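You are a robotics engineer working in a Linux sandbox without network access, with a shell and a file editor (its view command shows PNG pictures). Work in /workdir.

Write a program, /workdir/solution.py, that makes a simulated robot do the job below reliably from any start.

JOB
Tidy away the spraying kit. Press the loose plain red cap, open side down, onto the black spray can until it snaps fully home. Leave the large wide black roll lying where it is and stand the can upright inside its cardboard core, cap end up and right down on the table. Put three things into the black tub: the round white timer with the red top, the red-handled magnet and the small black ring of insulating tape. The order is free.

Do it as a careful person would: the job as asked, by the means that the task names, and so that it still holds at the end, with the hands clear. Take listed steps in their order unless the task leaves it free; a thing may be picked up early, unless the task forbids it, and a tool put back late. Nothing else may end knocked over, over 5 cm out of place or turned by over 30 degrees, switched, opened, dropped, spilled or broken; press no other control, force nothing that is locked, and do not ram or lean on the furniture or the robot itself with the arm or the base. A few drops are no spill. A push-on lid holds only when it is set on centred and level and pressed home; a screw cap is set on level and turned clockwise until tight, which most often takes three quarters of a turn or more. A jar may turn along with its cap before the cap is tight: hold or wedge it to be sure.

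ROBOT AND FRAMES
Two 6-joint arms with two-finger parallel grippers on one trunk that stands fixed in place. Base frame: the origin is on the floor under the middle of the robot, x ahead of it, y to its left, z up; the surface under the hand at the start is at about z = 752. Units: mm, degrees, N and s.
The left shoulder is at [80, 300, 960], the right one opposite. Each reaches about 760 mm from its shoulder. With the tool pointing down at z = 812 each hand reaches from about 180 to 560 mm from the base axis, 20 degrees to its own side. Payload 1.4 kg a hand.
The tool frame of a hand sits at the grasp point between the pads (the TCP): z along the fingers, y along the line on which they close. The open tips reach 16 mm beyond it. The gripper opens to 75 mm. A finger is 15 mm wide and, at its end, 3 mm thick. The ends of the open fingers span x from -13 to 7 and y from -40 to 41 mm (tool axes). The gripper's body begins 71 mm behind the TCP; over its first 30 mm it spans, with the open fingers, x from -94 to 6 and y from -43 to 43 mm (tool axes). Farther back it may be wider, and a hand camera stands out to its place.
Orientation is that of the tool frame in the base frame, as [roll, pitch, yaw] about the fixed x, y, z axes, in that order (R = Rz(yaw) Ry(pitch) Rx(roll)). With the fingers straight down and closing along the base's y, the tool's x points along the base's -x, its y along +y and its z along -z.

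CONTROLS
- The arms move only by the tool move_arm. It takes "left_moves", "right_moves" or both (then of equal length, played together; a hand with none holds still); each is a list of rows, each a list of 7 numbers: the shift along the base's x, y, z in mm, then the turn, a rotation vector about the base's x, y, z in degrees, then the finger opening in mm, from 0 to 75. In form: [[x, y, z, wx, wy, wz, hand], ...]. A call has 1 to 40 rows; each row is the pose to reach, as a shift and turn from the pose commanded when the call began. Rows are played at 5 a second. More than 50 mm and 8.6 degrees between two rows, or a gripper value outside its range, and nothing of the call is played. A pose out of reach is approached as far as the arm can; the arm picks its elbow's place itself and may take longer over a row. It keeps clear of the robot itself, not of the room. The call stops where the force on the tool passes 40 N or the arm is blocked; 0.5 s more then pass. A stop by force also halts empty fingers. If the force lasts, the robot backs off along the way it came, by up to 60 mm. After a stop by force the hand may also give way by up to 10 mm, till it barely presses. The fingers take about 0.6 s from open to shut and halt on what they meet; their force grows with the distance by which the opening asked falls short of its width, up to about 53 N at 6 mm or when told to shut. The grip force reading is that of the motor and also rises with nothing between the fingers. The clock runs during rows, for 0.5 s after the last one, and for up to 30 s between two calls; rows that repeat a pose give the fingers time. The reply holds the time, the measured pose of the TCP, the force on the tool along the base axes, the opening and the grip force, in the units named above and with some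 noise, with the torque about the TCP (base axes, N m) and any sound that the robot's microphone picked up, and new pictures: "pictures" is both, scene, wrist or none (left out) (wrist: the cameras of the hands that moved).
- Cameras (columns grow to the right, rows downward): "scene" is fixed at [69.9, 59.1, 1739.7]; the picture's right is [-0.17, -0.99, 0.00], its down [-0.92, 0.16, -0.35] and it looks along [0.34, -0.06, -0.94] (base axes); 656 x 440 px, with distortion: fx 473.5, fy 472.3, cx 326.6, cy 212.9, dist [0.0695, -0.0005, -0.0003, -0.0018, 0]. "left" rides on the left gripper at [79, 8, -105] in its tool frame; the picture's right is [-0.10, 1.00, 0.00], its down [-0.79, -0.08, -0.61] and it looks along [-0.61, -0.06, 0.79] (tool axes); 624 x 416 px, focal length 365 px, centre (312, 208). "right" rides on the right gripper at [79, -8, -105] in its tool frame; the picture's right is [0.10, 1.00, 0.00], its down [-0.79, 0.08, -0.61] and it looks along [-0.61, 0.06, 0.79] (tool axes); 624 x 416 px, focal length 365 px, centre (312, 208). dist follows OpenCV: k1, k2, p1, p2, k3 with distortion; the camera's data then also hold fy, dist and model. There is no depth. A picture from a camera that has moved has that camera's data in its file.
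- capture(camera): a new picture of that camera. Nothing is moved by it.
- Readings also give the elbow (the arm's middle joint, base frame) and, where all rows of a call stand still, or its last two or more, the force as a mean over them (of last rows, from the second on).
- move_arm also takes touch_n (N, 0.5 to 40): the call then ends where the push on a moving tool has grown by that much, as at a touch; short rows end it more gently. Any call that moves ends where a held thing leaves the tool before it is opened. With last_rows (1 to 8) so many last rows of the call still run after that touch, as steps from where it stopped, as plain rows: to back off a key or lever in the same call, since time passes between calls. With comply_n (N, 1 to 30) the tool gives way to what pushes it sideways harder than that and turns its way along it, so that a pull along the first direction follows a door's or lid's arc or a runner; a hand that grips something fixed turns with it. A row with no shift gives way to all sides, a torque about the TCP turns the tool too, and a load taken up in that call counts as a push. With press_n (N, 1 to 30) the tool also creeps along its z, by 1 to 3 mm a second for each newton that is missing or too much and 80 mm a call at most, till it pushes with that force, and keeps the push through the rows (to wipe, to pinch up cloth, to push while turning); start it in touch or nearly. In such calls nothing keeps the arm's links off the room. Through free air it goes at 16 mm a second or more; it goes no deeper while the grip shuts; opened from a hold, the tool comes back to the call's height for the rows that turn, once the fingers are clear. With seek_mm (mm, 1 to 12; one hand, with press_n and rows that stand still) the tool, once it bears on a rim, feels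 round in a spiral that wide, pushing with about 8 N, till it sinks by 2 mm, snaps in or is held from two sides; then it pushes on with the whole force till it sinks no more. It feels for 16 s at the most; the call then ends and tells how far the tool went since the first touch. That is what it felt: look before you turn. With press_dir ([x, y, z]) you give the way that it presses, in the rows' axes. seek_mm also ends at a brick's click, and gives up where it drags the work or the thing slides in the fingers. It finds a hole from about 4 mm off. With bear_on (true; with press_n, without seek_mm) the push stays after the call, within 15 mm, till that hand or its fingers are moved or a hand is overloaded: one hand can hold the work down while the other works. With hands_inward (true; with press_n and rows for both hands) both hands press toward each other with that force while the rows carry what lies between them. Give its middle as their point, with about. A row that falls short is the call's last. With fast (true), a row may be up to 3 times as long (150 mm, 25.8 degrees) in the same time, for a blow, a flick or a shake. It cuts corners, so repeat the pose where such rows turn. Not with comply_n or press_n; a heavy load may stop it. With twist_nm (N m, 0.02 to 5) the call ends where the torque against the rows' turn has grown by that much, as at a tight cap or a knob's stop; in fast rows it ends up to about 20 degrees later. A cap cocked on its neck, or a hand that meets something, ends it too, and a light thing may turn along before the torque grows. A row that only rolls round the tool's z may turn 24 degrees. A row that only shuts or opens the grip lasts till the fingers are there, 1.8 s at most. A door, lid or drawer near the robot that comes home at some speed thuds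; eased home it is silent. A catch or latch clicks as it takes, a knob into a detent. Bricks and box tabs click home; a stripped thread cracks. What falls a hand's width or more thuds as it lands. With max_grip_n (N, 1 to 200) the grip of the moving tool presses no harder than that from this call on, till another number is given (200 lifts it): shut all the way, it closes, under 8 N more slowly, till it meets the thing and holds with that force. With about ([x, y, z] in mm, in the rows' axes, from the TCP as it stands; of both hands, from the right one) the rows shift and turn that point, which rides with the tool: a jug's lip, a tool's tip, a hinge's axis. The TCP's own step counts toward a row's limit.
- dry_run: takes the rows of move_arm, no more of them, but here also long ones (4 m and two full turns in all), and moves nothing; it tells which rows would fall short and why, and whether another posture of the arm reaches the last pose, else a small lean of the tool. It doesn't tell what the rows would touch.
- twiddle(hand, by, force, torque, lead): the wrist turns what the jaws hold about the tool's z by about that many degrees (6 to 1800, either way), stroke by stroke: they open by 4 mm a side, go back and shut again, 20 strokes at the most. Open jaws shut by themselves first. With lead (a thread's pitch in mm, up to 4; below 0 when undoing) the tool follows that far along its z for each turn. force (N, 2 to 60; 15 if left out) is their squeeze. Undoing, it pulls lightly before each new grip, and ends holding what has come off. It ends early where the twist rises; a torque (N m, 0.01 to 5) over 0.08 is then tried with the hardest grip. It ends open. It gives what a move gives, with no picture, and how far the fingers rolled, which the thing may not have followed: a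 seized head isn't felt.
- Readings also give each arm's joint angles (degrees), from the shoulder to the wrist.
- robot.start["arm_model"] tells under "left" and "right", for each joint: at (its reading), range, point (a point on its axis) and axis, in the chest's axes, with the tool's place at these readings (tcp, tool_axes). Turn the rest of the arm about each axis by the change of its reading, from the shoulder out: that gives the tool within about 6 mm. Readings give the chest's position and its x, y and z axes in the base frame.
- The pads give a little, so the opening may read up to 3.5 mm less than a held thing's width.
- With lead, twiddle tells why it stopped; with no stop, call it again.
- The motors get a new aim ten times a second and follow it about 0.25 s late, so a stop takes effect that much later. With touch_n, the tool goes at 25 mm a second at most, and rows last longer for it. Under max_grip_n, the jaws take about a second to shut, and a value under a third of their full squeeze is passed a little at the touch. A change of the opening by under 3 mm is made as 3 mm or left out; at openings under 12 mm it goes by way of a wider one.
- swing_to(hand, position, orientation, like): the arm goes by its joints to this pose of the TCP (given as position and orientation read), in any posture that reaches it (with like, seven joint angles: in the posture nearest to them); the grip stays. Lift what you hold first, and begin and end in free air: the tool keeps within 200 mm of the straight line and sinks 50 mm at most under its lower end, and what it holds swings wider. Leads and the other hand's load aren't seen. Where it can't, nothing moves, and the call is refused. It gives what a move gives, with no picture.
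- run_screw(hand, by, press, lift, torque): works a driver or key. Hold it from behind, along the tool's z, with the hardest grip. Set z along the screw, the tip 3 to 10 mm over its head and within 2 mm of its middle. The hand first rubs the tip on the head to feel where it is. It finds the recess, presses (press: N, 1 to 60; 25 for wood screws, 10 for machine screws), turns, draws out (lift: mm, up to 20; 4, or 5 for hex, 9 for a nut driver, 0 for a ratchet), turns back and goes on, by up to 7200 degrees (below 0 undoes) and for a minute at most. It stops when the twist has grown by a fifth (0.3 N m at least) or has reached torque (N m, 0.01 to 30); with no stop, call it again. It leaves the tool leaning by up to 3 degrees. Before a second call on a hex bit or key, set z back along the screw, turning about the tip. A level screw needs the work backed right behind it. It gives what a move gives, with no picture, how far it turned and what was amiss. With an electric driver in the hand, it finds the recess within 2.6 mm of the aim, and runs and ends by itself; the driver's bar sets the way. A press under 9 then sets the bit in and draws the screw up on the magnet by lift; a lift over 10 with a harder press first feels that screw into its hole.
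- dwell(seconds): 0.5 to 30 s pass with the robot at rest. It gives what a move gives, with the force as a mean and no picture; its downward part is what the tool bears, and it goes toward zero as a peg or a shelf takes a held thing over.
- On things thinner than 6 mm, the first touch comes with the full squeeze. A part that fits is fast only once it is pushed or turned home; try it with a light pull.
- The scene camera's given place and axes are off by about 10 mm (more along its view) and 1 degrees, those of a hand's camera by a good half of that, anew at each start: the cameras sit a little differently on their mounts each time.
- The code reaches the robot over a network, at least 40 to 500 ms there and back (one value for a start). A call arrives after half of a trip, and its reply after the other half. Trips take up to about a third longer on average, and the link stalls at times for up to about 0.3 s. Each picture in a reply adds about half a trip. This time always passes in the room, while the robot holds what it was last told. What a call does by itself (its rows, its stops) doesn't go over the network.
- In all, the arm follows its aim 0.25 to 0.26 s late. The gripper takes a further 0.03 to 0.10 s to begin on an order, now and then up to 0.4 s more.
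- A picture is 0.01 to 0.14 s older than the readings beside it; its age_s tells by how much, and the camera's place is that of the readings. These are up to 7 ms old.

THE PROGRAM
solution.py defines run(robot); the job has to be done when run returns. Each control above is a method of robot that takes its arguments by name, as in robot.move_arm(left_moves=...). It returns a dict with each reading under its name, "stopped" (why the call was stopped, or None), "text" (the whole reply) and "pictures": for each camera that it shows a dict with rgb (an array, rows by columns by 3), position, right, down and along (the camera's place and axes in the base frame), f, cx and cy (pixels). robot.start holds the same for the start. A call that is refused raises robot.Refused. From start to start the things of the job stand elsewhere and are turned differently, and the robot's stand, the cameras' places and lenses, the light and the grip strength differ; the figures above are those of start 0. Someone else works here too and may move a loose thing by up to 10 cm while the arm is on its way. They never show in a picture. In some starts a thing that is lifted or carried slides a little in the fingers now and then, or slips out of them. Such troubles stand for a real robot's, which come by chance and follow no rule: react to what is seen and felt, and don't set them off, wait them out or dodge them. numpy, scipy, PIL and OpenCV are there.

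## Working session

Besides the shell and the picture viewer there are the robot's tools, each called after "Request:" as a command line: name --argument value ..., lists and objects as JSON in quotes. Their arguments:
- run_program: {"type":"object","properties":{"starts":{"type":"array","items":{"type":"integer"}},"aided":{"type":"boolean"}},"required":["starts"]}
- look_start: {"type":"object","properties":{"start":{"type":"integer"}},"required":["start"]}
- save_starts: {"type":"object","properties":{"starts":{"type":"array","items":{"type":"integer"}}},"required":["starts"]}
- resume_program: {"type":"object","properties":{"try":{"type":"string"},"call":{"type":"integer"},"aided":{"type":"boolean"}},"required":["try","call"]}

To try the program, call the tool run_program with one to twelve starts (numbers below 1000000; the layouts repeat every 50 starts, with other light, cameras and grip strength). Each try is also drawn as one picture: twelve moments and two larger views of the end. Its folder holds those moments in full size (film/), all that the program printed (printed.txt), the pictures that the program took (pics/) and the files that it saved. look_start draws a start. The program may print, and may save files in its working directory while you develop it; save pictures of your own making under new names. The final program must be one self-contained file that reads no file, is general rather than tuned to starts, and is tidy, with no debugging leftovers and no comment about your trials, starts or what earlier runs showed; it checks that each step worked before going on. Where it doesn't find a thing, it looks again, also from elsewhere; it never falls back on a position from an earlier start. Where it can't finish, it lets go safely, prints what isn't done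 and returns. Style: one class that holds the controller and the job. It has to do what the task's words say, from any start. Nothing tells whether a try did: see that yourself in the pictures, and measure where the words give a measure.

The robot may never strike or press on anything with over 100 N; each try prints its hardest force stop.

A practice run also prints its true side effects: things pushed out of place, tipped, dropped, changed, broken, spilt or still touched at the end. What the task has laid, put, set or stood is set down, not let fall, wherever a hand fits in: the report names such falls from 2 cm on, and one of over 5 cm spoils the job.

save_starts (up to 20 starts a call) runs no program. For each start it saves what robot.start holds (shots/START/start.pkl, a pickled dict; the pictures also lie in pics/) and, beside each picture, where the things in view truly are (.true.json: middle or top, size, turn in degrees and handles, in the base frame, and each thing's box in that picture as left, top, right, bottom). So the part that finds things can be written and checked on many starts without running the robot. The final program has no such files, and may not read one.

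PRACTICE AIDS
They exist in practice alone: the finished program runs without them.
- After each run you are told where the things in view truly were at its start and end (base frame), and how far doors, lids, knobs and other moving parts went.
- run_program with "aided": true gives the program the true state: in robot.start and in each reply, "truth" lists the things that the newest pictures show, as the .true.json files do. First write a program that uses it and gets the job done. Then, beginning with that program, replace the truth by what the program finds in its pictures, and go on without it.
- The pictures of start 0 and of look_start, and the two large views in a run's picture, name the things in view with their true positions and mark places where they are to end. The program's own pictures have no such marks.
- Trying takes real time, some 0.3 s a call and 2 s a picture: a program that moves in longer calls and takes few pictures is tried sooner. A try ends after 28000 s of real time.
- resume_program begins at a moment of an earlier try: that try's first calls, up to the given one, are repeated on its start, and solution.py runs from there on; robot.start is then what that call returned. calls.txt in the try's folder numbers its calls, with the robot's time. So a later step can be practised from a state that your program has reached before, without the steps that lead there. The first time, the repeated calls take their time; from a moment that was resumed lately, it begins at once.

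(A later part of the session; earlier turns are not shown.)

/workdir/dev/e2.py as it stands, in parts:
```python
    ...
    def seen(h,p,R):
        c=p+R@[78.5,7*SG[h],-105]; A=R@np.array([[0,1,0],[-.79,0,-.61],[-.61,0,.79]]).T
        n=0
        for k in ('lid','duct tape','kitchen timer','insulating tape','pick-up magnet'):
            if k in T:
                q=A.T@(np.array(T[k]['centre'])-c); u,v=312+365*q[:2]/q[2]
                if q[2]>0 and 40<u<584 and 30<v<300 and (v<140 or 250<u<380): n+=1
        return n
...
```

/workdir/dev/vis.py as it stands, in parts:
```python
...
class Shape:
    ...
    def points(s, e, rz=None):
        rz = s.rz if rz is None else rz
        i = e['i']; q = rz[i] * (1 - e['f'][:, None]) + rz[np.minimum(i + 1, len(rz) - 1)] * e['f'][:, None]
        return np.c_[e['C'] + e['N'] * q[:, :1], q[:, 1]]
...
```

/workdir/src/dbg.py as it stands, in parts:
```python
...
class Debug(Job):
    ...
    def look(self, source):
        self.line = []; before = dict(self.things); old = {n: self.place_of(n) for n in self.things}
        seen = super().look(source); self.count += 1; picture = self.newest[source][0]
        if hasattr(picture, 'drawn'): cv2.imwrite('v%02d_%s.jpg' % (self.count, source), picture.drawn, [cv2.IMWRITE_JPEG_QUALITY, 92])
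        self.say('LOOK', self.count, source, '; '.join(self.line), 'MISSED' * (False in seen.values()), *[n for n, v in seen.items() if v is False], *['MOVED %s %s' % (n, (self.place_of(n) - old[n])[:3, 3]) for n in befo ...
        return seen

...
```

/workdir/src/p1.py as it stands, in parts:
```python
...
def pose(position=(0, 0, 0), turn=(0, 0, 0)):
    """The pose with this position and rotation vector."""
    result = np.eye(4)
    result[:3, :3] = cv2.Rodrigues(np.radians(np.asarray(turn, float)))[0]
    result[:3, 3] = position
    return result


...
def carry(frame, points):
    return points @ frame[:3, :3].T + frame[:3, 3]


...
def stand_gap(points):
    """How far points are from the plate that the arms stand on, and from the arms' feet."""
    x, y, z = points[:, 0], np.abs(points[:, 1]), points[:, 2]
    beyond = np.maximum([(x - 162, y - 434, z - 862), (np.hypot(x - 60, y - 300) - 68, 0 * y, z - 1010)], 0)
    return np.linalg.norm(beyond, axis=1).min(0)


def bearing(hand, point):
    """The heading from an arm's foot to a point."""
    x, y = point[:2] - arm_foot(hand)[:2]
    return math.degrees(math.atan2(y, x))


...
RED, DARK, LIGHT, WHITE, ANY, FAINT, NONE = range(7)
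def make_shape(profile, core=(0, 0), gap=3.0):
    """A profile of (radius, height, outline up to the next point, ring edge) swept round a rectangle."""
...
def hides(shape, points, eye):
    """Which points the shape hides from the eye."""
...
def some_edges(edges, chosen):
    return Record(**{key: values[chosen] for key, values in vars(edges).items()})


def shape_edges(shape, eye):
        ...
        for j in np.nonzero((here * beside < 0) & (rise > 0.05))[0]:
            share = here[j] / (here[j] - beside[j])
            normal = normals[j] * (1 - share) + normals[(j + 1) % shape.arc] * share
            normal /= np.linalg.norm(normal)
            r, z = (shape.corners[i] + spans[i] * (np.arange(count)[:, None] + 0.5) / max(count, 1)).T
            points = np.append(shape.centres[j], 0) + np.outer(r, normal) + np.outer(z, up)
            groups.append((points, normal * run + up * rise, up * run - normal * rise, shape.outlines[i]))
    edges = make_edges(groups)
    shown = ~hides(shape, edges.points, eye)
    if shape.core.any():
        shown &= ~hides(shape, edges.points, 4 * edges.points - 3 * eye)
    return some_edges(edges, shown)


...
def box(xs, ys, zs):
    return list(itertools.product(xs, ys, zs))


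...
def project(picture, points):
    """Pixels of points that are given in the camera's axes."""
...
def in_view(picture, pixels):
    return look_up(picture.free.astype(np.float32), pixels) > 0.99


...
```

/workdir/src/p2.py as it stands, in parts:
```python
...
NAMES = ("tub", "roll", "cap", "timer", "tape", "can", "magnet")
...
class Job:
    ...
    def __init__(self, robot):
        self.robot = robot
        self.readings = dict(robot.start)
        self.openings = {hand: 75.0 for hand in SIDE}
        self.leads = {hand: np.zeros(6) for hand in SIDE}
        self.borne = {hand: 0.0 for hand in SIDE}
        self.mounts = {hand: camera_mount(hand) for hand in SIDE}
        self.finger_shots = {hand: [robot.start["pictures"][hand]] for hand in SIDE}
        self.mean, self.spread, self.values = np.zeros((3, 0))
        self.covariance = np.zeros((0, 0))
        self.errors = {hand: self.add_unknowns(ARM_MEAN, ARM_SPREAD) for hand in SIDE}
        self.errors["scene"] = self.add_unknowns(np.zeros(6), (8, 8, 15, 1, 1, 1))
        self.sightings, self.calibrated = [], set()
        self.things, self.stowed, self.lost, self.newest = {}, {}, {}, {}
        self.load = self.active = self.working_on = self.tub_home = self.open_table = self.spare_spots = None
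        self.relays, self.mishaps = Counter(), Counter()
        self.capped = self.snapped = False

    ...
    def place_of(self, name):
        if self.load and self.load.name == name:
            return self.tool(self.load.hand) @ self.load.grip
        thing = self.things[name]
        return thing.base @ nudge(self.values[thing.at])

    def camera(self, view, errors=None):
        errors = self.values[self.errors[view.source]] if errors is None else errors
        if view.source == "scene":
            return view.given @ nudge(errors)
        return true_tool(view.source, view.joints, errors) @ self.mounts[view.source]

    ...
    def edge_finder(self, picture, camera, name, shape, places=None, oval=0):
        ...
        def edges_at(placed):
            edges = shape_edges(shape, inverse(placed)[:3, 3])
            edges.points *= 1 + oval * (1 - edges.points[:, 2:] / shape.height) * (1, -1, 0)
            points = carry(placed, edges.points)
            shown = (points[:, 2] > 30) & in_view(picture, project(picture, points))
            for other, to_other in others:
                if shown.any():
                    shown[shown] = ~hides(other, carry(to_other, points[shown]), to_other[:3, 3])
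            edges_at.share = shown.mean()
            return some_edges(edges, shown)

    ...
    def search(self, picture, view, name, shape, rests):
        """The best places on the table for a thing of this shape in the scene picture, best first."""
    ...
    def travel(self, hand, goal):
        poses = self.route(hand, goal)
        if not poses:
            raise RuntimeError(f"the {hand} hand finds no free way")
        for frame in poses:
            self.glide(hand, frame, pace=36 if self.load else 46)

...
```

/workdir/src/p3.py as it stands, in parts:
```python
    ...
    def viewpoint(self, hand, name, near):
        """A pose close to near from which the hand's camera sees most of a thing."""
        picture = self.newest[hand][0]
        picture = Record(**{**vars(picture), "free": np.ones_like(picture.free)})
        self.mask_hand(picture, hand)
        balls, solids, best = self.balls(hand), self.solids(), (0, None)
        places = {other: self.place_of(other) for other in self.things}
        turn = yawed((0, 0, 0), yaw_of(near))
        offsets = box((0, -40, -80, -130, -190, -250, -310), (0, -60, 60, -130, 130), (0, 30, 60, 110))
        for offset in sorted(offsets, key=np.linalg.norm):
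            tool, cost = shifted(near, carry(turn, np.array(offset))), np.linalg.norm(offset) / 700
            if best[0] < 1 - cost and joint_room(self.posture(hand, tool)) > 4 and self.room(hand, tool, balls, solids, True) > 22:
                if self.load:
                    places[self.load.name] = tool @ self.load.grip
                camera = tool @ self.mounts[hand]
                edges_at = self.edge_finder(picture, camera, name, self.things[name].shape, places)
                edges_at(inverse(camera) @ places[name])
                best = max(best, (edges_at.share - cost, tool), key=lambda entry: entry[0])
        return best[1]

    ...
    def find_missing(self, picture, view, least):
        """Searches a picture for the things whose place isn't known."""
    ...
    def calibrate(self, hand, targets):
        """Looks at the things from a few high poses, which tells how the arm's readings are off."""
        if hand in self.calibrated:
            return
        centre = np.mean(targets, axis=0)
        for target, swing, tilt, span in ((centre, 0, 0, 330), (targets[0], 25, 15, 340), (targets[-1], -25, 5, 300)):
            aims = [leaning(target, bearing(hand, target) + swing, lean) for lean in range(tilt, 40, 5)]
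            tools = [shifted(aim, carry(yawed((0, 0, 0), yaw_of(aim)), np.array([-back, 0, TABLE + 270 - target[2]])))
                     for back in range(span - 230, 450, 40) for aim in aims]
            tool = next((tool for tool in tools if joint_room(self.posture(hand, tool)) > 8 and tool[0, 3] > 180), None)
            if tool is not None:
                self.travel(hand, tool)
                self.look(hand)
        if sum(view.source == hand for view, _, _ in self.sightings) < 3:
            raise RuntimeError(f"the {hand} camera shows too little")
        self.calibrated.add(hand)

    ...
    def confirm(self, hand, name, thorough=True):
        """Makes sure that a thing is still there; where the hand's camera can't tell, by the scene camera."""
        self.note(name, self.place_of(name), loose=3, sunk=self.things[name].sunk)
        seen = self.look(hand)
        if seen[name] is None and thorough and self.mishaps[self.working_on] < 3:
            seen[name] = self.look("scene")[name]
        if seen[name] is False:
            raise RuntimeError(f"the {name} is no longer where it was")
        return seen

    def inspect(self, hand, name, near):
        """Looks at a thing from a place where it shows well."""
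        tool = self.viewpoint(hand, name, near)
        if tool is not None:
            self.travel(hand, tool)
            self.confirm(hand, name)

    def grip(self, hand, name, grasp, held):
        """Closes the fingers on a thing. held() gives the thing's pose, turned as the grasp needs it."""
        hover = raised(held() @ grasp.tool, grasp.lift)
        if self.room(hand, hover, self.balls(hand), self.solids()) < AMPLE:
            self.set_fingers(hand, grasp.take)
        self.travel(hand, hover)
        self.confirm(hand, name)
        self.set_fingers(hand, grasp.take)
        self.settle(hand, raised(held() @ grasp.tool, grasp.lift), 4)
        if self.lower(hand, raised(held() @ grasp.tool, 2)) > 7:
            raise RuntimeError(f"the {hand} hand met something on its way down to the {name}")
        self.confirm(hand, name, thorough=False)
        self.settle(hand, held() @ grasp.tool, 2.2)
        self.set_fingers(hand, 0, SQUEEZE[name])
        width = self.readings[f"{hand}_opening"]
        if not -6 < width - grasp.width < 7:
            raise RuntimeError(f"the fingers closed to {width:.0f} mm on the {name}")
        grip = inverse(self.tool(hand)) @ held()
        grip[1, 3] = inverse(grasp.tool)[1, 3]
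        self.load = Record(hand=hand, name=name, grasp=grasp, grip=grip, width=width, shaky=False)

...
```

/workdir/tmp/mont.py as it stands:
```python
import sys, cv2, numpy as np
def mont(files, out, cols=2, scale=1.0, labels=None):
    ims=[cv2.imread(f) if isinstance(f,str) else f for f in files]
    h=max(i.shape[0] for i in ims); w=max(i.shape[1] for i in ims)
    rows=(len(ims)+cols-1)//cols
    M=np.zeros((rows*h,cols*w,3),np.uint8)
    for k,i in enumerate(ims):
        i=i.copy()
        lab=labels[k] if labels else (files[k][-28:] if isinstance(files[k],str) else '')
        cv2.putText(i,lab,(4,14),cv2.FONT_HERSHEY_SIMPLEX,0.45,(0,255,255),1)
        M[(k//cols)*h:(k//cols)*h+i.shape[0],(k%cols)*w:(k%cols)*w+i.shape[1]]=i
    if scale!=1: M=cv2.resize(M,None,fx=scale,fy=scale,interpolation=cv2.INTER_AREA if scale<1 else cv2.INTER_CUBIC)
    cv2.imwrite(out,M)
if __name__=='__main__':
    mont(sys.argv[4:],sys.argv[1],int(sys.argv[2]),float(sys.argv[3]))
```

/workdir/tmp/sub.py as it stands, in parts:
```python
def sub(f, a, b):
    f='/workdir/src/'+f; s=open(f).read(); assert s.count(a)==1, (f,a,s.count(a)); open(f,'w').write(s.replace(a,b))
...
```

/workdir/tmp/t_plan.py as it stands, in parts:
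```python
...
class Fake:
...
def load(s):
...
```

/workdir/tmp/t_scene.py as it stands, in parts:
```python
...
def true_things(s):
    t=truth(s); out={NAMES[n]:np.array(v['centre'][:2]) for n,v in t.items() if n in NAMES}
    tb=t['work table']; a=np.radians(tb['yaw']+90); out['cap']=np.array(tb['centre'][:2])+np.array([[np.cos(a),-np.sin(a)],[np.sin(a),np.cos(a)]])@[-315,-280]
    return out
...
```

View /workdir/tmp/m.png

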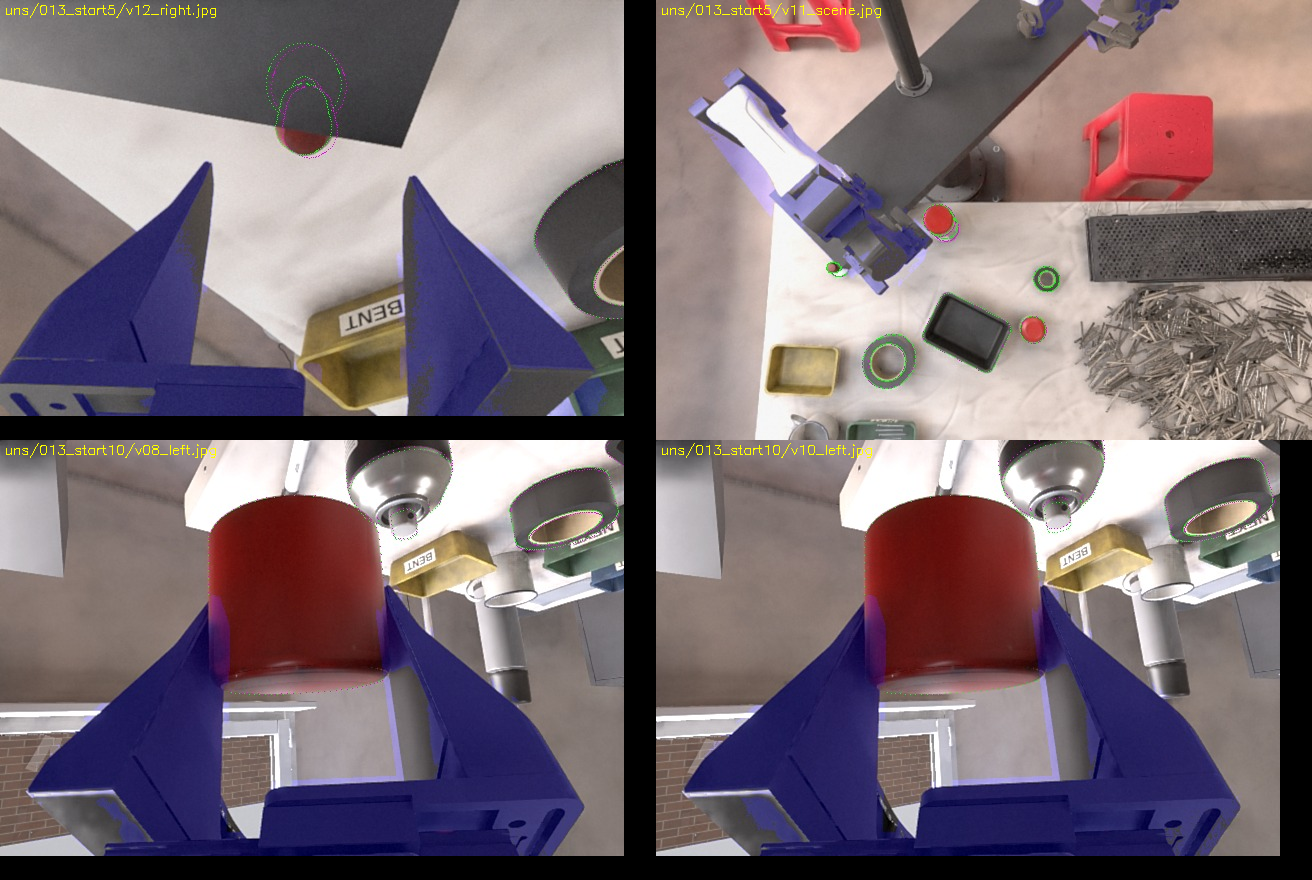

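```bash
cd /workdir; for s in 1 3 4 6 7 8 9 10 12 13 14; do echo "== $s  $(tail -1 runs/013_start$s/log.txt | cut -c1-20)"; grep "TROUBLE\|PLAN\|SLIDE" runs/013_start$s/log.txt | sed 's/at \[[^]]*\]//' | cut -c1-150 | awk '!s[substr($0,7)]++'; done
```

```text
== 1  522.6 SURVEY {'tub':
 24.9 PLAN cap right tilt 30  w 64 from [480.  75. 750.] hd 42 gap 40 -> can [  0.   0. 147.] hd 22 gap 13 score 9.1
 95.9 PLAN timer left tilt 45  w 62 from [655.  90. 750.] hd -19 gap 35 -> None [ 440. -210.  750.] hd -53 gap 35 score 12.2
148.6 SLIDE left tilt 70  from [807.5  90.7] to [563.8  79.5] score -13.4
204.2 PLAN magnet right tilt 45  w 24 from [ 461. -395.  750.] hd -37 gap 15 -> tub [40.  0.  3.] hd 21 gap 13 score 6.3
278.8 PLAN tape left tilt 25  w 14 from [431. 176. 750.] hd -42 gap 16 -> tub [-24.   0.   3.] hd 14 gap 8 score 5.3
356.4 PLAN timer right tilt 45  w 62 from [ 442. -213.  750.] hd -59 gap 36 -> tub [-24.  -0.  22.] hd 39 gap 13 score 8.9
420.4 SLIDE left tilt 70  from [557.8  75.2] to [798.3  93.1] score 0.0
471.9 PLAN can right tilt 60  w 65 from [ 546. -103.  750.] hd 22 gap 80 -> roll [0. 0. 0.] hd 17 gap 79 score 12.6
== 3  446.2 SURVEY {'tub':
 22.4 PLAN cap right tilt 25  w 64 from [426. 112. 750.] hd 48 gap 29 -> can [  0.   0. 147.] hd 31 gap 13 score 10.6
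 68.2 SLIDE right tilt 36  from [653.2 -12.1] to [ 600.7 -104.4] score -3.6
108.5 PLAN magnet right tilt 30  w 24 from [ 346. -167.  750.] hd 85 gap 18 -> tub [-40.  -8.   3.] hd 41 gap 12 score 0.0
178.4 PLAN tape right tilt 35  w 14 from [414. 210. 750.] hd 43 gap 17 -> tub [24.  0.  3.] hd 46 gap 4 score -2.9
263.2 PLAN timer left tilt 50  w 62 from [714. 168. 750.] hd -11 gap 30 -> None [515.  60. 750.] hd -28 gap 30 score 7.5
309.8 PLAN timer right tilt 40  w 62 from [513.  61. 750.] hd 27 gap 26 -> tub [28. -2. 22.] hd 10 gap 14 score 10.7
362.5 SLIDE right tilt 31  from [ 597.  -103.1] to [650.1 -21.7] score 2.9
401.7 PLAN can right tilt 20  w 65 from [427. -76. 750.] hd 31 gap 95 -> roll [0. 0. 0.] hd 14 gap 89 score 15.0
== 4  638.4 SURVEY {'tub':
 21.9 PLAN cap right tilt 30  w 64 from [474.  76. 750.] hd 42 gap 51 -> can [  0.   0. 147.] hd 20 gap 13 score 9.1
 89.4 PLAN timer left tilt 55  w 62 from [725. 173. 750.] hd -11 gap 24 -> None [ 470. -225.  750.] hd -52 gap 24 score 10.6
137.4 SLIDE left tilt 65  from [772.3  20.6] to [572.   99.1] score -8.0
182.5 PLAN magnet right tilt 20  w 24 from [ 481. -376.  750.] hd -10 gap 57 -> None [455. -30. 750.] hd 34 gap 38 score 7.6
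245.6 PLAN magnet left tilt 25  w 24 from [457. -29. 750.] hd -40 gap 31 -> tub [-40.  -8.   3.] hd -24 gap 12 score 11.1
265.8 TROUBLE the magnet is no longer where it was
275.2 PLAN magnet left tilt 30  w 24 from [457.  35. 750.] hd 26 gap 15 -> tub [-40.   0.   3.] hd -23 gap 12 score 10.8
355.3 PLAN tape left tilt 35  w 14 from [538. 209. 750.] hd -11 gap 18 -> tub [24.  0.  3.] hd 15 gap 7 score 4.0
424.5 PLAN timer right tilt 35  w 62 from [ 473. -230.  750.] hd 10 gap 19 -> None [ 455. -120.  750.] hd 0 gap 19 score 3.4
472.9 PLAN timer left tilt 35  w 62 from [ 456. -118.  750.] hd -11 gap 18 -> tub [29. -0. 22.] hd -20 gap 10 score 8.0
538.3 SLIDE left tilt 60  from [574.4  98.5] to [761.4  24.2] score 1.9
589.6 PLAN can right tilt 50  w 65 from [ 543. -127.  750.] hd 20 gap 92 -> roll [0. 0. 0.] hd 13 gap 84 score 13.2
== 6  598.1 SURVEY {'tub':
 25.7 PLAN cap right tilt 35  w 64 from [466.  83. 750.] hd 43 gap 17 -> can [  0.   0. 147.] hd 31 gap 14 score 7.7
 86.8 PLAN timer left tilt 55  w 62 from [616. 136. 750.] hd -4 gap 14 -> None [ 515. -195.  750.] hd -47 gap 14 score 8.7
138.4 SLIDE left tilt 70  from [778.1  61.9] to [582.  126.9] score -19.8
183.4 PLAN magnet right tilt 25  w 24 from [ 596. -357.  750.] hd -6 gap 21 -> None [455.  45. 750.] hd 41 gap 18 score 6.1
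222.6 TROUBLE the magnet has slipped from the fingers
231.8 PLAN magnet right tilt 20  w 24 from [ 536. -266.  750.] hd -20 gap 15 -> None [455.  45. 750.] hd 41 gap 18 score 3.6
294.9 PLAN magnet left tilt 35  w 24 from [456.  46. 750.] hd -45 gap 19 -> tub [40.  8.  3.] hd -14 gap 12 score 9.6
360.0 PLAN tape left tilt 30  w 14 from [520. 210. 750.] hd 25 gap 16 -> tub [-32.   0.   3.] hd -34 gap 8 score 5.8
438.1 PLAN timer left tilt 60  w 62 from [ 519. -196.  751.] hd -47 gap 13 -> tub [-25.  -0.  22.] hd -45 gap 10 score 2.9
506.7 PLAN can right tilt 55  w 65 from [518. -24. 750.] hd 31 gap 73 -> roll [0. 0. 0.] hd 8 gap 84 score 12.9
553.0 SLIDE left tilt 65  from [585.2 128.3] to [751.   67.5] score -2.8
== 7  425.3 SURVEY {'tub':
 22.2 PLAN cap right tilt 30  w 64 from [433. 113. 750.] hd 48 gap 51 -> can [  0.   0. 147.] hd 28 gap 13 score 9.1
 80.7 SLIDE left tilt 36  from [714.8  49.5] to [573.7 103.5] score -3.1
114.4 PLAN magnet right tilt 30  w 24 from [ 555. -235.  750.] hd 7 gap 46 -> None [440.  60. 750.] hd 43 gap 16 score 7.7
172.7 PLAN magnet left tilt 20  w 24 from [442.  62. 750.] hd 4 gap 16 -> tub [-40.  -8.   3.] hd -23 gap 12 score 10.9
231.9 PLAN tape left tilt 30  w 14 from [412. 250. 750.] hd 52 gap 17 -> tub [24.  0.  3.] hd -33 gap 8 score 6.4
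297.6 PLAN timer left tilt 35  w 62 from [653. 214. 750.] hd -32 gap 20 -> tub [25. -2. 23.] hd -21 gap 13 score 10.8
344.2 SLIDE left tilt 36  from [582.3  98.2] to [705.   53.7] score 3.4
383.5 PLAN can right tilt 50  w 65 from [522. -59. 751.] hd 27 gap 94 -> roll [0. 0. 0.] hd 19 gap 83 score 13.2
== 8  340.0 SURVEY {'tub':
 22.6 PLAN cap left tilt 20  w 64 from [423. 131. 750.] hd -25 gap 21 -> can [  0.   0. 147.] hd -41 gap 13 score 12.1
 80.7 SLIDE right tilt 36  from [628.7 -46.9] to [608.2 -56. ] score 1.0
109.4 PLAN magnet right tilt 40  w 24 from [ 313. -134.  750.] hd 33 gap 18 -> tub [40.  0.  3.] hd 20 gap 12 score 7.1
168.6 PLAN tape right tilt 35  w 14 from [337. 243. 750.] hd 63 gap 17 -> tub [-32.   0.   3.] hd 27 gap 6 score 4.0
237.6 PLAN timer right tilt 50  w 62 from [495. 223. 750.] hd 38 gap 21 -> tub [-30.   2.  22.] hd 39 gap 12 score 8.0
301.8 PLAN can right tilt 25  w 65 from [398.  10. 750.] hd 42 gap 102 -> roll [0. 0. 0.] hd 7 gap 90 score 14.7
== 9  555.9 SURVEY {'tub':
 22.0 PLAN cap left tilt 15  w 64 from [467. 165. 750.] hd -18 gap 15 -> can [  0.   0. 147.] hd -39 gap 13 score 13.1
 74.2 PLAN timer left tilt 20  w 62 from [548. 166. 750.] hd -15 gap 32 -> None [440. 135. 750.] hd -23 gap 26 score 13.7
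118.1 SLIDE left tilt 41  from [687.8 144. ] to [593.8 167.4] score -1.3
182.1 PLAN magnet right tilt 20  w 24 from [ 489. -252.  750.] hd 6 gap 48 -> None [500. -75. 750.] hd 27 gap 57 score 8.1
240.3 PLAN magnet left tilt 30  w 24 from [499. -75. 750.] hd -41 gap 33 -> tub [-40.   0.   3.] hd -18 gap 12 score 11.2
313.0 PLAN tape left tilt 25  w 14 from [470. 269. 750.] hd -4 gap 18 -> tub [32.  0.  3.] hd -11 gap 8 score 6.7
412.6 PLAN timer left tilt 30  w 62 from [443. 135. 750.] hd -23 gap 18 -> tub [25. -0. 22.] hd 13 gap 14 score 9.1
468.9 SLIDE left tilt 36  from [599.1 169.6] to [677.4 148.4] score 3.4
504.6 PLAN can right tilt 65  w 65 from [338.  76. 750.] hd 53 gap 45 -> roll [0. 0. 0.] hd 15 gap 75 score 11.0
== 10  432.5 SURVEY {'tub':
 25.2 PLAN cap left tilt 40  w 64 from [489. 101. 750.] hd -49 gap 14 -> can [  0.   0. 147.] hd -54 gap 14 score 4.9
 48.4 TROUBLE the can is no longer where it was
 57.5 PLAN cap left tilt 40  w 64 -> can [  0.   0. 147.] hd -54 gap 14 score 6.4
149.6 PLAN magnet left tilt 45  w 24 from [ 474. -195.  750.] hd -74 gap 23 -> tub [40.  8.  3.] hd -30 gap 12 score 0.7
229.2 PLAN tape left tilt 35  w 14 from [376. 194. 750.] hd 29 gap 16 -> tub [-32.   0.   3.] hd -0 gap 5 score 0.6
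303.9 PLAN timer left tilt 45  w 62 from [711. 195. 750.] hd -9 gap 26 -> tub [-25.  -0.  22.] hd 12 gap 14 score 6.9
383.6 PLAN can right tilt 60  w 65 from [ 365. -116.  750.] hd 31 gap 54 -> roll [0. 0. 0.] hd 11 gap 83 score 10.6
== 12  513.8 SURVEY {'tub':
 27.1 PLAN cap left tilt 15  w 64 from [467. 130. 750.] hd -23 gap 26 -> None [455.  30. 750.] hd -22 gap 16 score 9.2
 72.7 PLAN cap right tilt 20  w 64 from [454.  28. 750.] hd 40 gap 19 -> can [  0.   0. 147.] hd 21 gap 13 score 12.2
122.8 PLAN magnet right tilt 20  w 24 from [ 562. -186.  749.] hd 1 gap 15 -> None [545. -60. 750.] hd 14 gap 18 score 0.7
185.9 PLAN magnet left tilt 40  w 24 from [545. -61. 750.] hd -37 gap 16 -> tub [-40.   8.   3.] hd -25 gap 13 score 3.4
216.7 TROUBLE the magnet is no longer where it was
227.4 PLAN magnet right tilt 25  w 24 from [ 569. -116.  750.] hd 44 gap 4 -> None [515. -30. 750.] hd 31 gap 19 score -2.2
286.6 PLAN magnet left tilt 40  w 24 from [517. -30. 750.] hd -36 gap 18 -> tub [-40.   8.   3.] hd -25 gap 13 score 3.4
355.9 PLAN tape left tilt 40  w 14 from [410. 273. 750.] hd -4 gap 12 -> tub [32. -8.  3.] hd -18 gap 7 score 2.5
418.3 PLAN timer left tilt 50  w 62 from [663. 231. 750.] hd -42 gap 20 -> tub [29. -4. 22.] hd -6 gap 13 score 9.8
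465.1 PLAN can right tilt 55  w 65 from [ 488. -140.  751.] hd 20 gap 68 -> roll [0. 0. 0.] hd 17 gap 84 score 12.9
== 13  404.4 SURVEY {'tub':
 24.5 PLAN cap right tilt 25  w 64 from [428.  78. 750.] hd -2 gap 20 -> can [  0.   0. 147.] hd 21 gap 13 score 9.8
 81.0 PLAN magnet right tilt 50  w 24 from [ 475. -345.  750.] hd -42 gap 22 -> tub [40.  8.  3.] hd 29 gap 14 score 4.0
188.6 PLAN tape left tilt 30  w 14 from [429. 234. 750.] hd 26 gap 17 -> tub [-24.  -8.   3.] hd -28 gap 8 score 3.4
286.9 PLAN timer left tilt 35  w 62 from [640. 188. 750.] hd 1 gap 22 -> tub [-24.  -3.  22.] hd -40 gap 11 score 6.6
352.8 PLAN can right tilt 40  w 65 from [ 443. -156.  750.] hd 21 gap 106 -> roll [0. 0. 0.] hd 14 gap 79 score 13.8
== 14  475.9 SURVEY {'tub':
 48.3 PLAN cap right tilt 20  w 64 from [365. 127. 750.] hd 54 gap 18 -> can [  0.   0. 147.] hd 43 gap 13 score 12.2
105.3 SLIDE left tilt 31  from [672.8  90.1] to [597.1  94.8] score -0.8
145.3 PLAN magnet right tilt 65  w 24 from [ 430. -319.  750.] hd -39 gap 17 -> tub [40.  8.  3.] hd 23 gap 4 score -6.0
228.3 PLAN tape left tilt 25  w 14 from [416. 276. 750.] hd -4 gap 17 -> tub [-24.   0.   3.] hd -21 gap 4 score 3.9
294.3 PLAN timer left tilt 30  w 62 from [539. 217. 750.] hd -70 gap 19 -> tub [-25.  -2.  21.] hd -21 gap 11 score 9.6
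310.0 TROUBLE the timer is no longer where it was
319.5 PLAN timer left tilt 30  w 62 from [623. 264. 750.] hd -4 gap 19 -> tub [-25.  -2.  21.] hd -21 gap 11 score 9.6
381.7 SLIDE left tilt 31  from [595.7  99.7] to [662.1  88.7] score 3.7
423.8 PLAN can right tilt 20  w 65 from [348. -33. 751.] hd 43 gap 105 -> roll [0. 0. 0.] hd 23 gap 89 score 15.0
```

```bash
cd /workdir && cat > tmp/e14.py <<'EOF'
import sys; sys.path.insert(0,'/workdir/tmp')
from sub import *
sub('p1.py', '''def bearing(hand, point):''', '''def behind_stand(points, eye):
    """Which points the stand's plate hides from an eye above it."""
    share = (855 - points[:, 2:]) / np.maximum(eye[2] - points[:, 2:], 1)
    return (0 < share[:, 0]) & (share[:, 0] < 1) & (stand_gap(points + share * (eye - points)) < 2)


def bearing(hand, point):''')
sub('p1.py', '''    shown = ~hides(shape, edges.points, eye)
    if shape.core.any():
        shown &= ~hides(shape, edges.points, 4 * edges.points - 3 * eye)
    return some_edges(edges, shown)
''', '''    edges = some_edges(edges, ~hides(shape, edges.points, eye))
    if shape.core.any() or WHITE in edges.kinds:
        # White tells only against the thing itself, and black only against something else.
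        backed = hides(shape, edges.points, 4 * edges.points - 3 * eye)
        edges.kinds[(edges.kinds == WHITE) & ~backed] = ANY
        edges = some_edges(edges, (edges.kinds != DARK) | ~backed)
    return edges
''')
sub('p2.py', '''in_view(picture, project(picture, points))
            for other''', '''in_view(picture, project(picture, points))
            shown &= ~behind_stand(carry(camera, points), camera[:3, 3])
            for other''')
sub('p2.py', 'self.relays, self.mishaps = Counter(), Counter()', 'self.relays, self.mishaps, self.alarms = Counter(), Counter(), Counter()')
sub('p3.py', 'box((0, -40, -80, -130, -190, -250, -310)', 'box((80, 40, 0, -40, -80, -130, -190, -250, -310)')
sub('p3.py', '''        if seen[name] is False:
            raise RuntimeError(f"the {name} is no longer where it was")
''', '''        self.alarms[name] += seen[name] is False
        if seen[name] is False and self.alarms[name] < 4:
            raise RuntimeError(f"the {name} is no longer where it was")
''')
sub('p3.py', '''            self.travel(hand, tool)
            self.confirm(hand, name)
''', '''            self.travel(hand, tool)
        self.confirm(hand, name)
''')
sub('p3.py', '''        self.travel(hand, hover)
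        self.confirm(hand, name)
''', '''        self.travel(hand, hover)
        if not self.confirm(hand, name, thorough=False)[name]:
            self.inspect(hand, name, hover)
            self.travel(hand, hover)
''')
EOF
python tmp/e14.py && ./build.sh src/dbg.py && cat tmp/t_plan.py | head -50; ls tmp/*.py; grep -l "slipped\|has slid" runs/*/log.txt; grep -h "slipped\|has slid" runs/*/log.txt
```

```text
import sys,pickle,time,os; sys.path.insert(0,'/workdir'); sys.path.insert(0,'/workdir/tmp'); os.chdir('/workdir/tmp')
from solution import *
from t_scene import true_things, truth
class Fake:
    def capture(s,camera): return {'pictures':{camera:s.start['pictures'][camera]}}
def load(s):
    r=Fake(); r.start=pickle.load(open(f'/workdir/shots/{s}/start.pkl','rb')); J=Debug(r); J.look('scene'); J.find_missing(*J.newest['scene'],1); T=true_things(s); notes=[]
    for n in J.missing():
        notes.append('no '+n)
        if n in T: J.note(n,yawed([*T[n],TABLE],truth(s)['plastic tub']['yaw']))
    for n in T:
        if math.dist(T[n],J.place_of(n)[:2,3])>45: notes.append('WRONG '+n)
    J.map_clutter(*J.newest['scene']); J.calibrated=set(SIDE)
    return J,notes
if __name__=='__main__':
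  for s in eval(sys.argv[1]):
    t0=time.time(); J,out=load(s); os.replace('map.png',f'map{s}.png')
    for n in ('cap','tape','timer','magnet','can'):
        if n not in J.things or n=='can' and 'roll' not in J.things: continue
        for k in range(3):
            p=J.plan(n)
            if not p: out.append(n+' NONE'); break
            out.append('%s %s%.0f%s %.0f'%(n[:3],p.hand[0],np.degrees(np.arccos(-p.grasp.tool[2,2])),'' if p.spot.host else '~',p.score)); J.relays[n]+=1
            J.note(n,pose(p.spot.position))
            if p.spot.host: break
        if n=='cap': del J.things['cap']; J.capped=True; J.note('can',J.place_of('can'),shape=SHAPES['capped can'])
    print(s,'tub %.0f'%min(math.dist(arm_foot(h)[:2],J.place_of('tub')[:2,3]) for h in SIDE),', '.join(out),'%.0fs'%(time.time()-t0),flush=True)
tmp/e1.py
tmp/e14.py
tmp/e2.py
tmp/e3.py
tmp/ed.py
tmp/fr.py
tmp/fric.py
tmp/lag.py
tmp/mont.py
tmp/ov.py
tmp/plate.py
tmp/sid.py
tmp/sid2.py
tmp/sid3.py
tmp/st.py
tmp/stiff.py
tmp/stiff2.py
tmp/sub.py
tmp/t5.py
tmp/t_can.py
tmp/t_cap.py
tmp/t_est.py
tmp/t_est2.py
tmp/t_flow.py
tmp/t_load.py
tmp/t_pack.py
tmp/t_plan.py
tmp/t_scene.py
tmp/t_tub.py
tmp/top.py
tmp/truth.py
tmp/zoom.py
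runs/011_start11/log.txt
runs/013_start6/log.txt
238.4 TROUBLE the tape has slipped from the fingers
222.6 TROUBLE the magnet has slipped from the fingers
```

```bash
cd /workdir && cat > tmp/t_find.py <<'EOF'
import sys; sys.path.insert(0,'/workdir/tmp')
from t_plan import *
for s in eval(sys.argv[1]):
    r=Fake(); r.start=pickle.load(open(f'/workdir/shots/{s}/start.pkl','rb')); J=Debug(r); S={}
    J.trace=lambda kind,*a: S.__setitem__(a[0],sorted(a[1],key=lambda e:-e[1])) if kind=='search' else None
    J.look('scene'); J.find_missing(*J.newest['scene'],1); T=true_things(s); out=[]
    for n in NAMES:
        if n not in T: out.append(n+' -' if n not in J.things else n+' ?'); continue
        good=[v for p,v in S.get(n,[]) if math.dist(p,T[n])<45]; bad=[v for p,v in S.get(n,[]) if math.dist(p,T[n])>=45]
        st='' if n in J.things and math.dist(T[n],J.place_of(n)[:2,3])<45 else 'NO ' if n not in J.things else 'WRONG '
        if st or n in('can','magnet'): out.append('%s%s %.2f/%.2f'%(st,n,max(good+[0]),max(bad+[0])))
    print(s,'; '.join(out),flush=True)
EOF
export OPENBLAS_NUM_THREADS=1; (python tmp/t_find.py "range(0,20)" > tmp/f1.txt 2>&1 &  python tmp/t_find.py "range(20,40)" > tmp/f2.txt 2>&1; wait); cat tmp/f1.txt tmp/f2.txt
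```

```text
0 roll ?; can 0.51/0.32; NO magnet 0.00/0.27
1 roll ?; can 0.72/0.25; magnet 0.65/0.35
2 roll ?; can 0.64/0.42; magnet 0.78/0.39
3 can 0.61/0.30; magnet 0.61/0.38
4 roll ?; can 0.65/0.29; NO magnet 0.00/0.33
5 NO tub 0.00/0.36; can 0.63/0.34; magnet 0.56/0.41
6 roll ?; can 0.52/0.31; NO magnet 0.38/0.31
7 roll ?; can 0.54/0.34; magnet 0.72/0.42
8 can 0.68/0.33; magnet 0.71/0.35
9 roll ?; can 0.63/0.35; magnet 0.49/0.40
10 roll ?; can 0.60/0.42; magnet 0.72/0.34
11 roll ?; NO tape 0.37/0.33; can 0.61/0.30; magnet 0.72/0.32
12 roll ?; can 0.48/0.30; magnet 0.56/0.31
13 roll ?; can 0.55/0.31; NO magnet 0.00/0.26
14 roll ?; can 0.56/0.35; NO magnet 0.00/0.32
15 roll ?; can 0.69/0.29; magnet 0.76/0.36
16 can 0.61/0.35; NO magnet 0.00/0.24
17 WRONG tub 0.74/0.36; roll ?; can 0.48/0.34; NO magnet 0.00/0.43
18 can 0.46/0.29; NO magnet 0.00/0.38
19 roll ?; can 0.49/0.30; magnet 0.69/0.31
20 roll ?; NO can 0.36/0.37; magnet 0.64/0.13
21 roll ?; can 0.73/0.37; magnet 0.71/0.31
22 roll ?; can 0.65/0.35; magnet 0.68/0.37
23 can 0.62/0.31; magnet 0.76/0.27
24 NO roll 0.00/0.23; can 0.70/0.34; magnet 0.76/0.52
25 NO roll 0.38/0.28; can 0.55/0.30; magnet 0.61/0.20
26 roll ?; can 0.66/0.39; magnet 0.72/0.33
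27 roll ?; can 0.67/0.30; magnet 0.74/0.30
28 NO roll 0.33/0.34; can 0.49/0.29; NO magnet 0.44/0.44
29 can 0.68/0.30; NO magnet 0.00/0.31
30 roll ?; can 0.71/0.30; magnet 0.72/0.34
31 roll ?; can 0.62/0.30; magnet 0.63/0.13
32 roll ?; can 0.59/0.29; NO magnet 0.00/0.14
33 can 0.63/0.37; magnet 0.76/0.32
34 NO can 0.38/0.29; magnet 0.57/0.26
35 can 0.62/0.38; NO magnet 0.00/0.16
36 roll ?; can 0.58/0.40; magnet 0.63/0.16
37 roll ?; can 0.62/0.32; NO magnet 0.00/0.29
38 can 0.52/0.28; magnet 0.72/0.37
39 roll ?; can 0.59/0.34; magnet 0.66/0.26
```

```bash
cd /workdir && cat > tmp/t17.py <<'EOF'
import sys; sys.path.insert(0,'/workdir/tmp')
from t_plan import *
ims=[]
for s in (17,20,34,24):
    r=Fake(); r.start=pickle.load(open(f'/workdir/shots/{s}/start.pkl','rb')); J=Debug(r)
    J.look('scene'); J.find_missing(*J.newest['scene'],1); T=true_things(s)
    print(s,{n:(J.place_of(n)[:2,3].round(),np.round(T.get(n,[0,0]))) for n in J.things}, J.values[J.errors['scene']])
    J.look('scene'); os.replace('v02_scene.jpg',f'/workdir/tmp/s{s}.jpg')
EOF
OPENBLAS_NUM_THREADS=1 python tmp/t17.py; python tmp/mont.py tmp/m.png 2 1 tmp/s17.jpg tmp/s20.jpg tmp/s34.jpg tmp/s24.jpg
```

```text
17 {'tub': (array([591.,  53.]), array([631.,  74.])), 'roll': (array([578., -97.]), array([0, 0])), 'cap': (array([437., 153.]), array([470., 170.])), 'timer': (array([626., 219.]), array([659., 243.])), 'tape': (array([378., 308.]), array([406., 323.])), 'can': (array([365., -12.]), array([401.,   4.]))} [ 0.7 -2.2  1.6 -0.5 -0.2  0.2]
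20 {'tub': (array([647., -18.]), array([654., -22.])), 'roll': (array([ 668., -196.]), array([0, 0])), 'cap': (array([418.,  75.]), array([420.,  70.])), 'timer': (array([639., 166.]), array([641., 163.])), 'tape': (array([437., 198.]), array([439., 193.])), 'magnet': (array([ 520., -219.]), array([ 528., -226.]))} [ -1.3  -1.2 -14.2   0.2   0.3  -0.2]
34 {'tub': (array([744.,  51.]), array([741.,  56.])), 'roll': (array([ 517., -153.]), array([ 515., -150.])), 'cap': (array([475., 116.]), array([470., 120.])), 'timer': (array([554., 115.]), array([550., 120.])), 'tape': (array([546., 260.]), array([540., 265.])), 'magnet': (array([ 508., -332.]), array([ 508., -329.]))} [-0.2 -1.2 -6.  -0.4 -0.1 -0. ]
24 {'tub': (array([568.,   2.]), array([557.,   4.])), 'cap': (array([381.,  68.]), array([370.,  70.])), 'timer': (array([514., 187.]), array([503., 189.])), 'tape': (array([277., 206.]), array([265., 209.])), 'can': (array([ 312., -120.]), array([ 303., -122.])), 'magnet': (array([ 356., -402.]), array([ 344., -401.]))} [ 0.5 -4.2  3.7 -0.9  0.1 -0.2]
```

View /workdir/tmp/m.png

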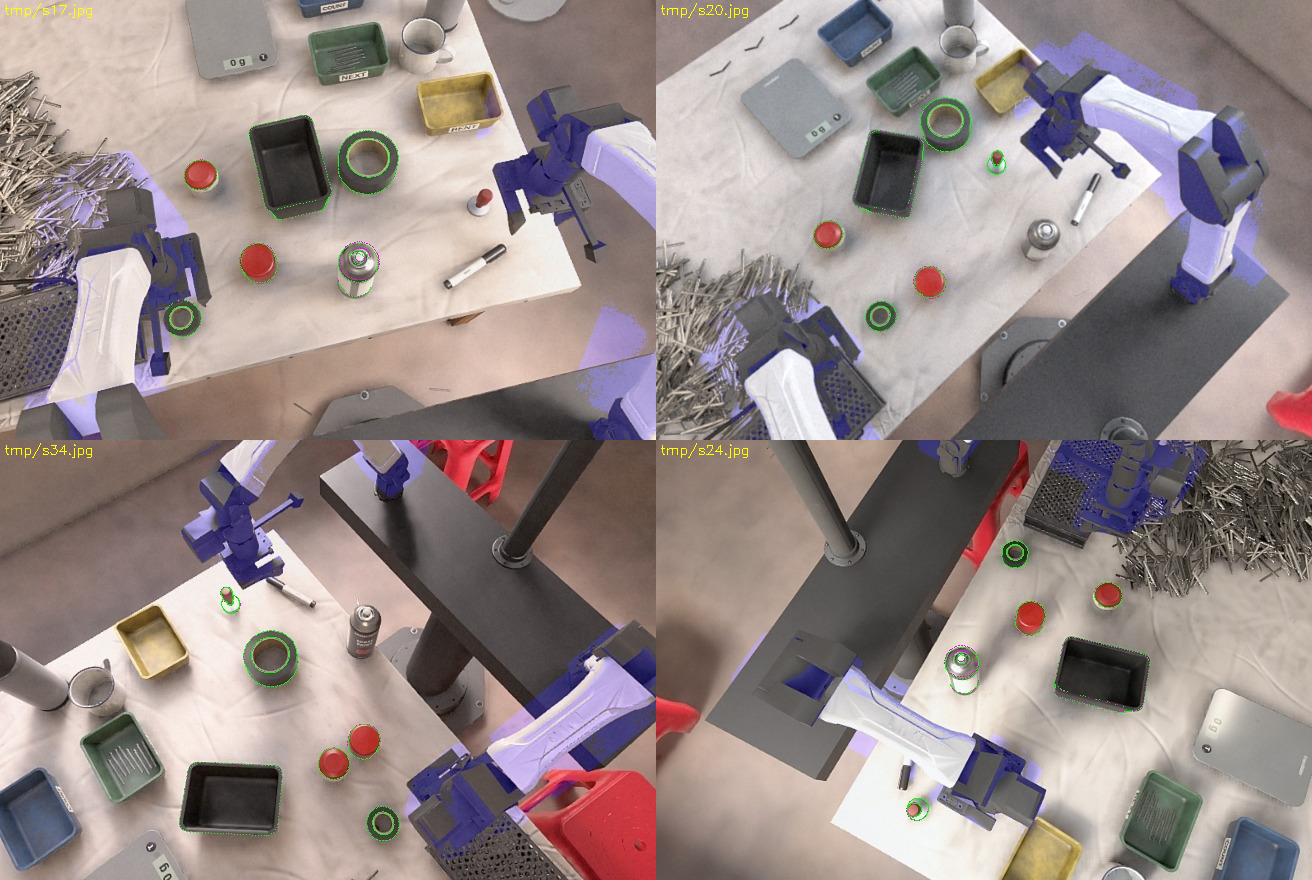

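```bash
cd /workdir && cat > tmp/t_can2.py <<'EOF'
import sys; sys.path.insert(0,'/workdir/tmp')
from t_plan import *
def can(foot,body,top,ring,dome,cup,noz=WHITE):
    return make_shape([(31.8, 0, foot, NONE), (32.2, 10, body, NONE), (32.2, 128, top, NONE), (32.2, 140.5, top, NONE), (31.3, 145.5, dome, ring),
                       (24.9, 158.1, dome, NONE), (15.7, 164.4, NONE, cup), (15.5, 167, NONE, NONE),
                       (7.4, 167, noz, noz), (7, 179, noz, NONE), (0, 179, noz, NONE)])
V={'now':can(ANY,NONE,ANY,ANY,ANY,NONE),'bodyANY':can(ANY,ANY,ANY,ANY,ANY,NONE),'bodyF':can(ANY,FAINT,ANY,ANY,ANY,NONE),
 'darkends':can(DARK,FAINT,DARK,ANY,ANY,NONE),'cup':can(ANY,ANY,ANY,ANY,ANY,ANY),'darkall':can(DARK,DARK,DARK,ANY,ANY,NONE)}
for s in eval(sys.argv[1]):
    r=Fake(); r.start=pickle.load(open(f'/workdir/shots/{s}/start.pkl','rb')); J=Debug(r); J.trace=lambda *a:None
    J.look('scene'); T=true_things(s); out=[]
    for k,sh in V.items():
        F=J.search(*J.newest['scene'],'can',sh,[pose()])
        good=[f for f in F if math.dist(f.placed[:2,3],T['can'])<50]; bad=[f.score for f in F if math.dist(f.placed[:2,3],T['can'])>=50]
        out.append('%s %.2f/%.2f'%(k,max([f.score for f in good]+[0]),max(bad+[0])))
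    print(s,'  '.join(out),flush=True)
EOF
export OPENBLAS_NUM_THREADS=1; (python tmp/t_can2.py "[0,6,12,17,18,19,20]" > tmp/f1.txt 2>&1 &  python tmp/t_can2.py "[28,34,38,2,10,36,25]" > tmp/f2.txt 2>&1; wait); cat tmp/f1.txt tmp/f2.txt
python - <<'EOF'
import pickle,cv2,numpy as np
ims=[]
for s,(u,v) in ((20,(388,245)),(34,(364,190)),(17,(358,268))):
    r=pickle.load(open(f'/workdir/shots/{s}/start.pkl','rb'))['pictures']['scene']['rgb']
    ims.append(cv2.resize(np.asarray(r)[v-45:v+45,u-40:u+40,::-1],None,fx=5,fy=5,interpolation=cv2.INTER_CUBIC))
cv2.imwrite('/workdir/tmp/m.png',np.hstack(ims))
EOF
```

```text
0 now 0.41/0.34  bodyANY 0.48/0.34  bodyF 0.49/0.33  darkends 0.46/0.25  cup 0.53/0.33  darkall 0.45/0.26
6 now 0.51/0.26  bodyANY 0.57/0.33  bodyF 0.57/0.30  darkends 0.53/0.25  cup 0.58/0.33  darkall 0.52/0.23
12 now 0.48/0.29  bodyANY 0.47/0.29  bodyF 0.48/0.28  darkends 0.48/0.26  cup 0.57/0.32  darkall 0.46/0.27
17 now 0.52/0.32  bodyANY 0.56/0.31  bodyF 0.57/0.32  darkends 0.51/0.29  cup 0.61/0.33  darkall 0.49/0.27
18 now 0.48/0.35  bodyANY 0.47/0.32  bodyF 0.48/0.33  darkends 0.47/0.29  cup 0.59/0.28  darkall 0.48/0.31
19 now 0.53/0.31  bodyANY 0.53/0.30  bodyF 0.54/0.29  darkends 0.51/0.31  cup 0.54/0.31  darkall 0.52/0.26
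20 now 0.43/0.35  bodyANY 0.41/0.29  bodyF 0.43/0.30  darkends 0.52/0.26  cup 0.58/0.32  darkall 0.50/0.29
28 now 0.49/0.32  bodyANY 0.48/0.35  bodyF 0.49/0.33  darkends 0.42/0.30  cup 0.50/0.33  darkall 0.37/0.31
34 now 0.39/0.30  bodyANY 0.43/0.22  bodyF 0.42/0.27  darkends 0.46/0.28  cup 0.40/0.25  darkall 0.46/0.30
38 now 0.48/0.31  bodyANY 0.50/0.31  bodyF 0.50/0.30  darkends 0.44/0.28  cup 0.58/0.30  darkall 0.38/0.27
2 now 0.58/0.41  bodyANY 0.70/0.37  bodyF 0.68/0.41  darkends 0.55/0.36  cup 0.66/0.38  darkall 0.56/0.34
10 now 0.60/0.41  bodyANY 0.64/0.38  bodyF 0.64/0.40  darkends 0.59/0.35  cup 0.54/0.40  darkall 0.59/0.31
36 now 0.59/0.40  bodyANY 0.58/0.39  bodyF 0.59/0.37  darkends 0.54/0.30  cup 0.59/0.34  darkall 0.56/0.32
25 now 0.50/0.30  bodyANY 0.52/0.31  bodyF 0.53/0.29  darkends 0.53/0.29  cup 0.52/0.32  darkall 0.55/0.34
```

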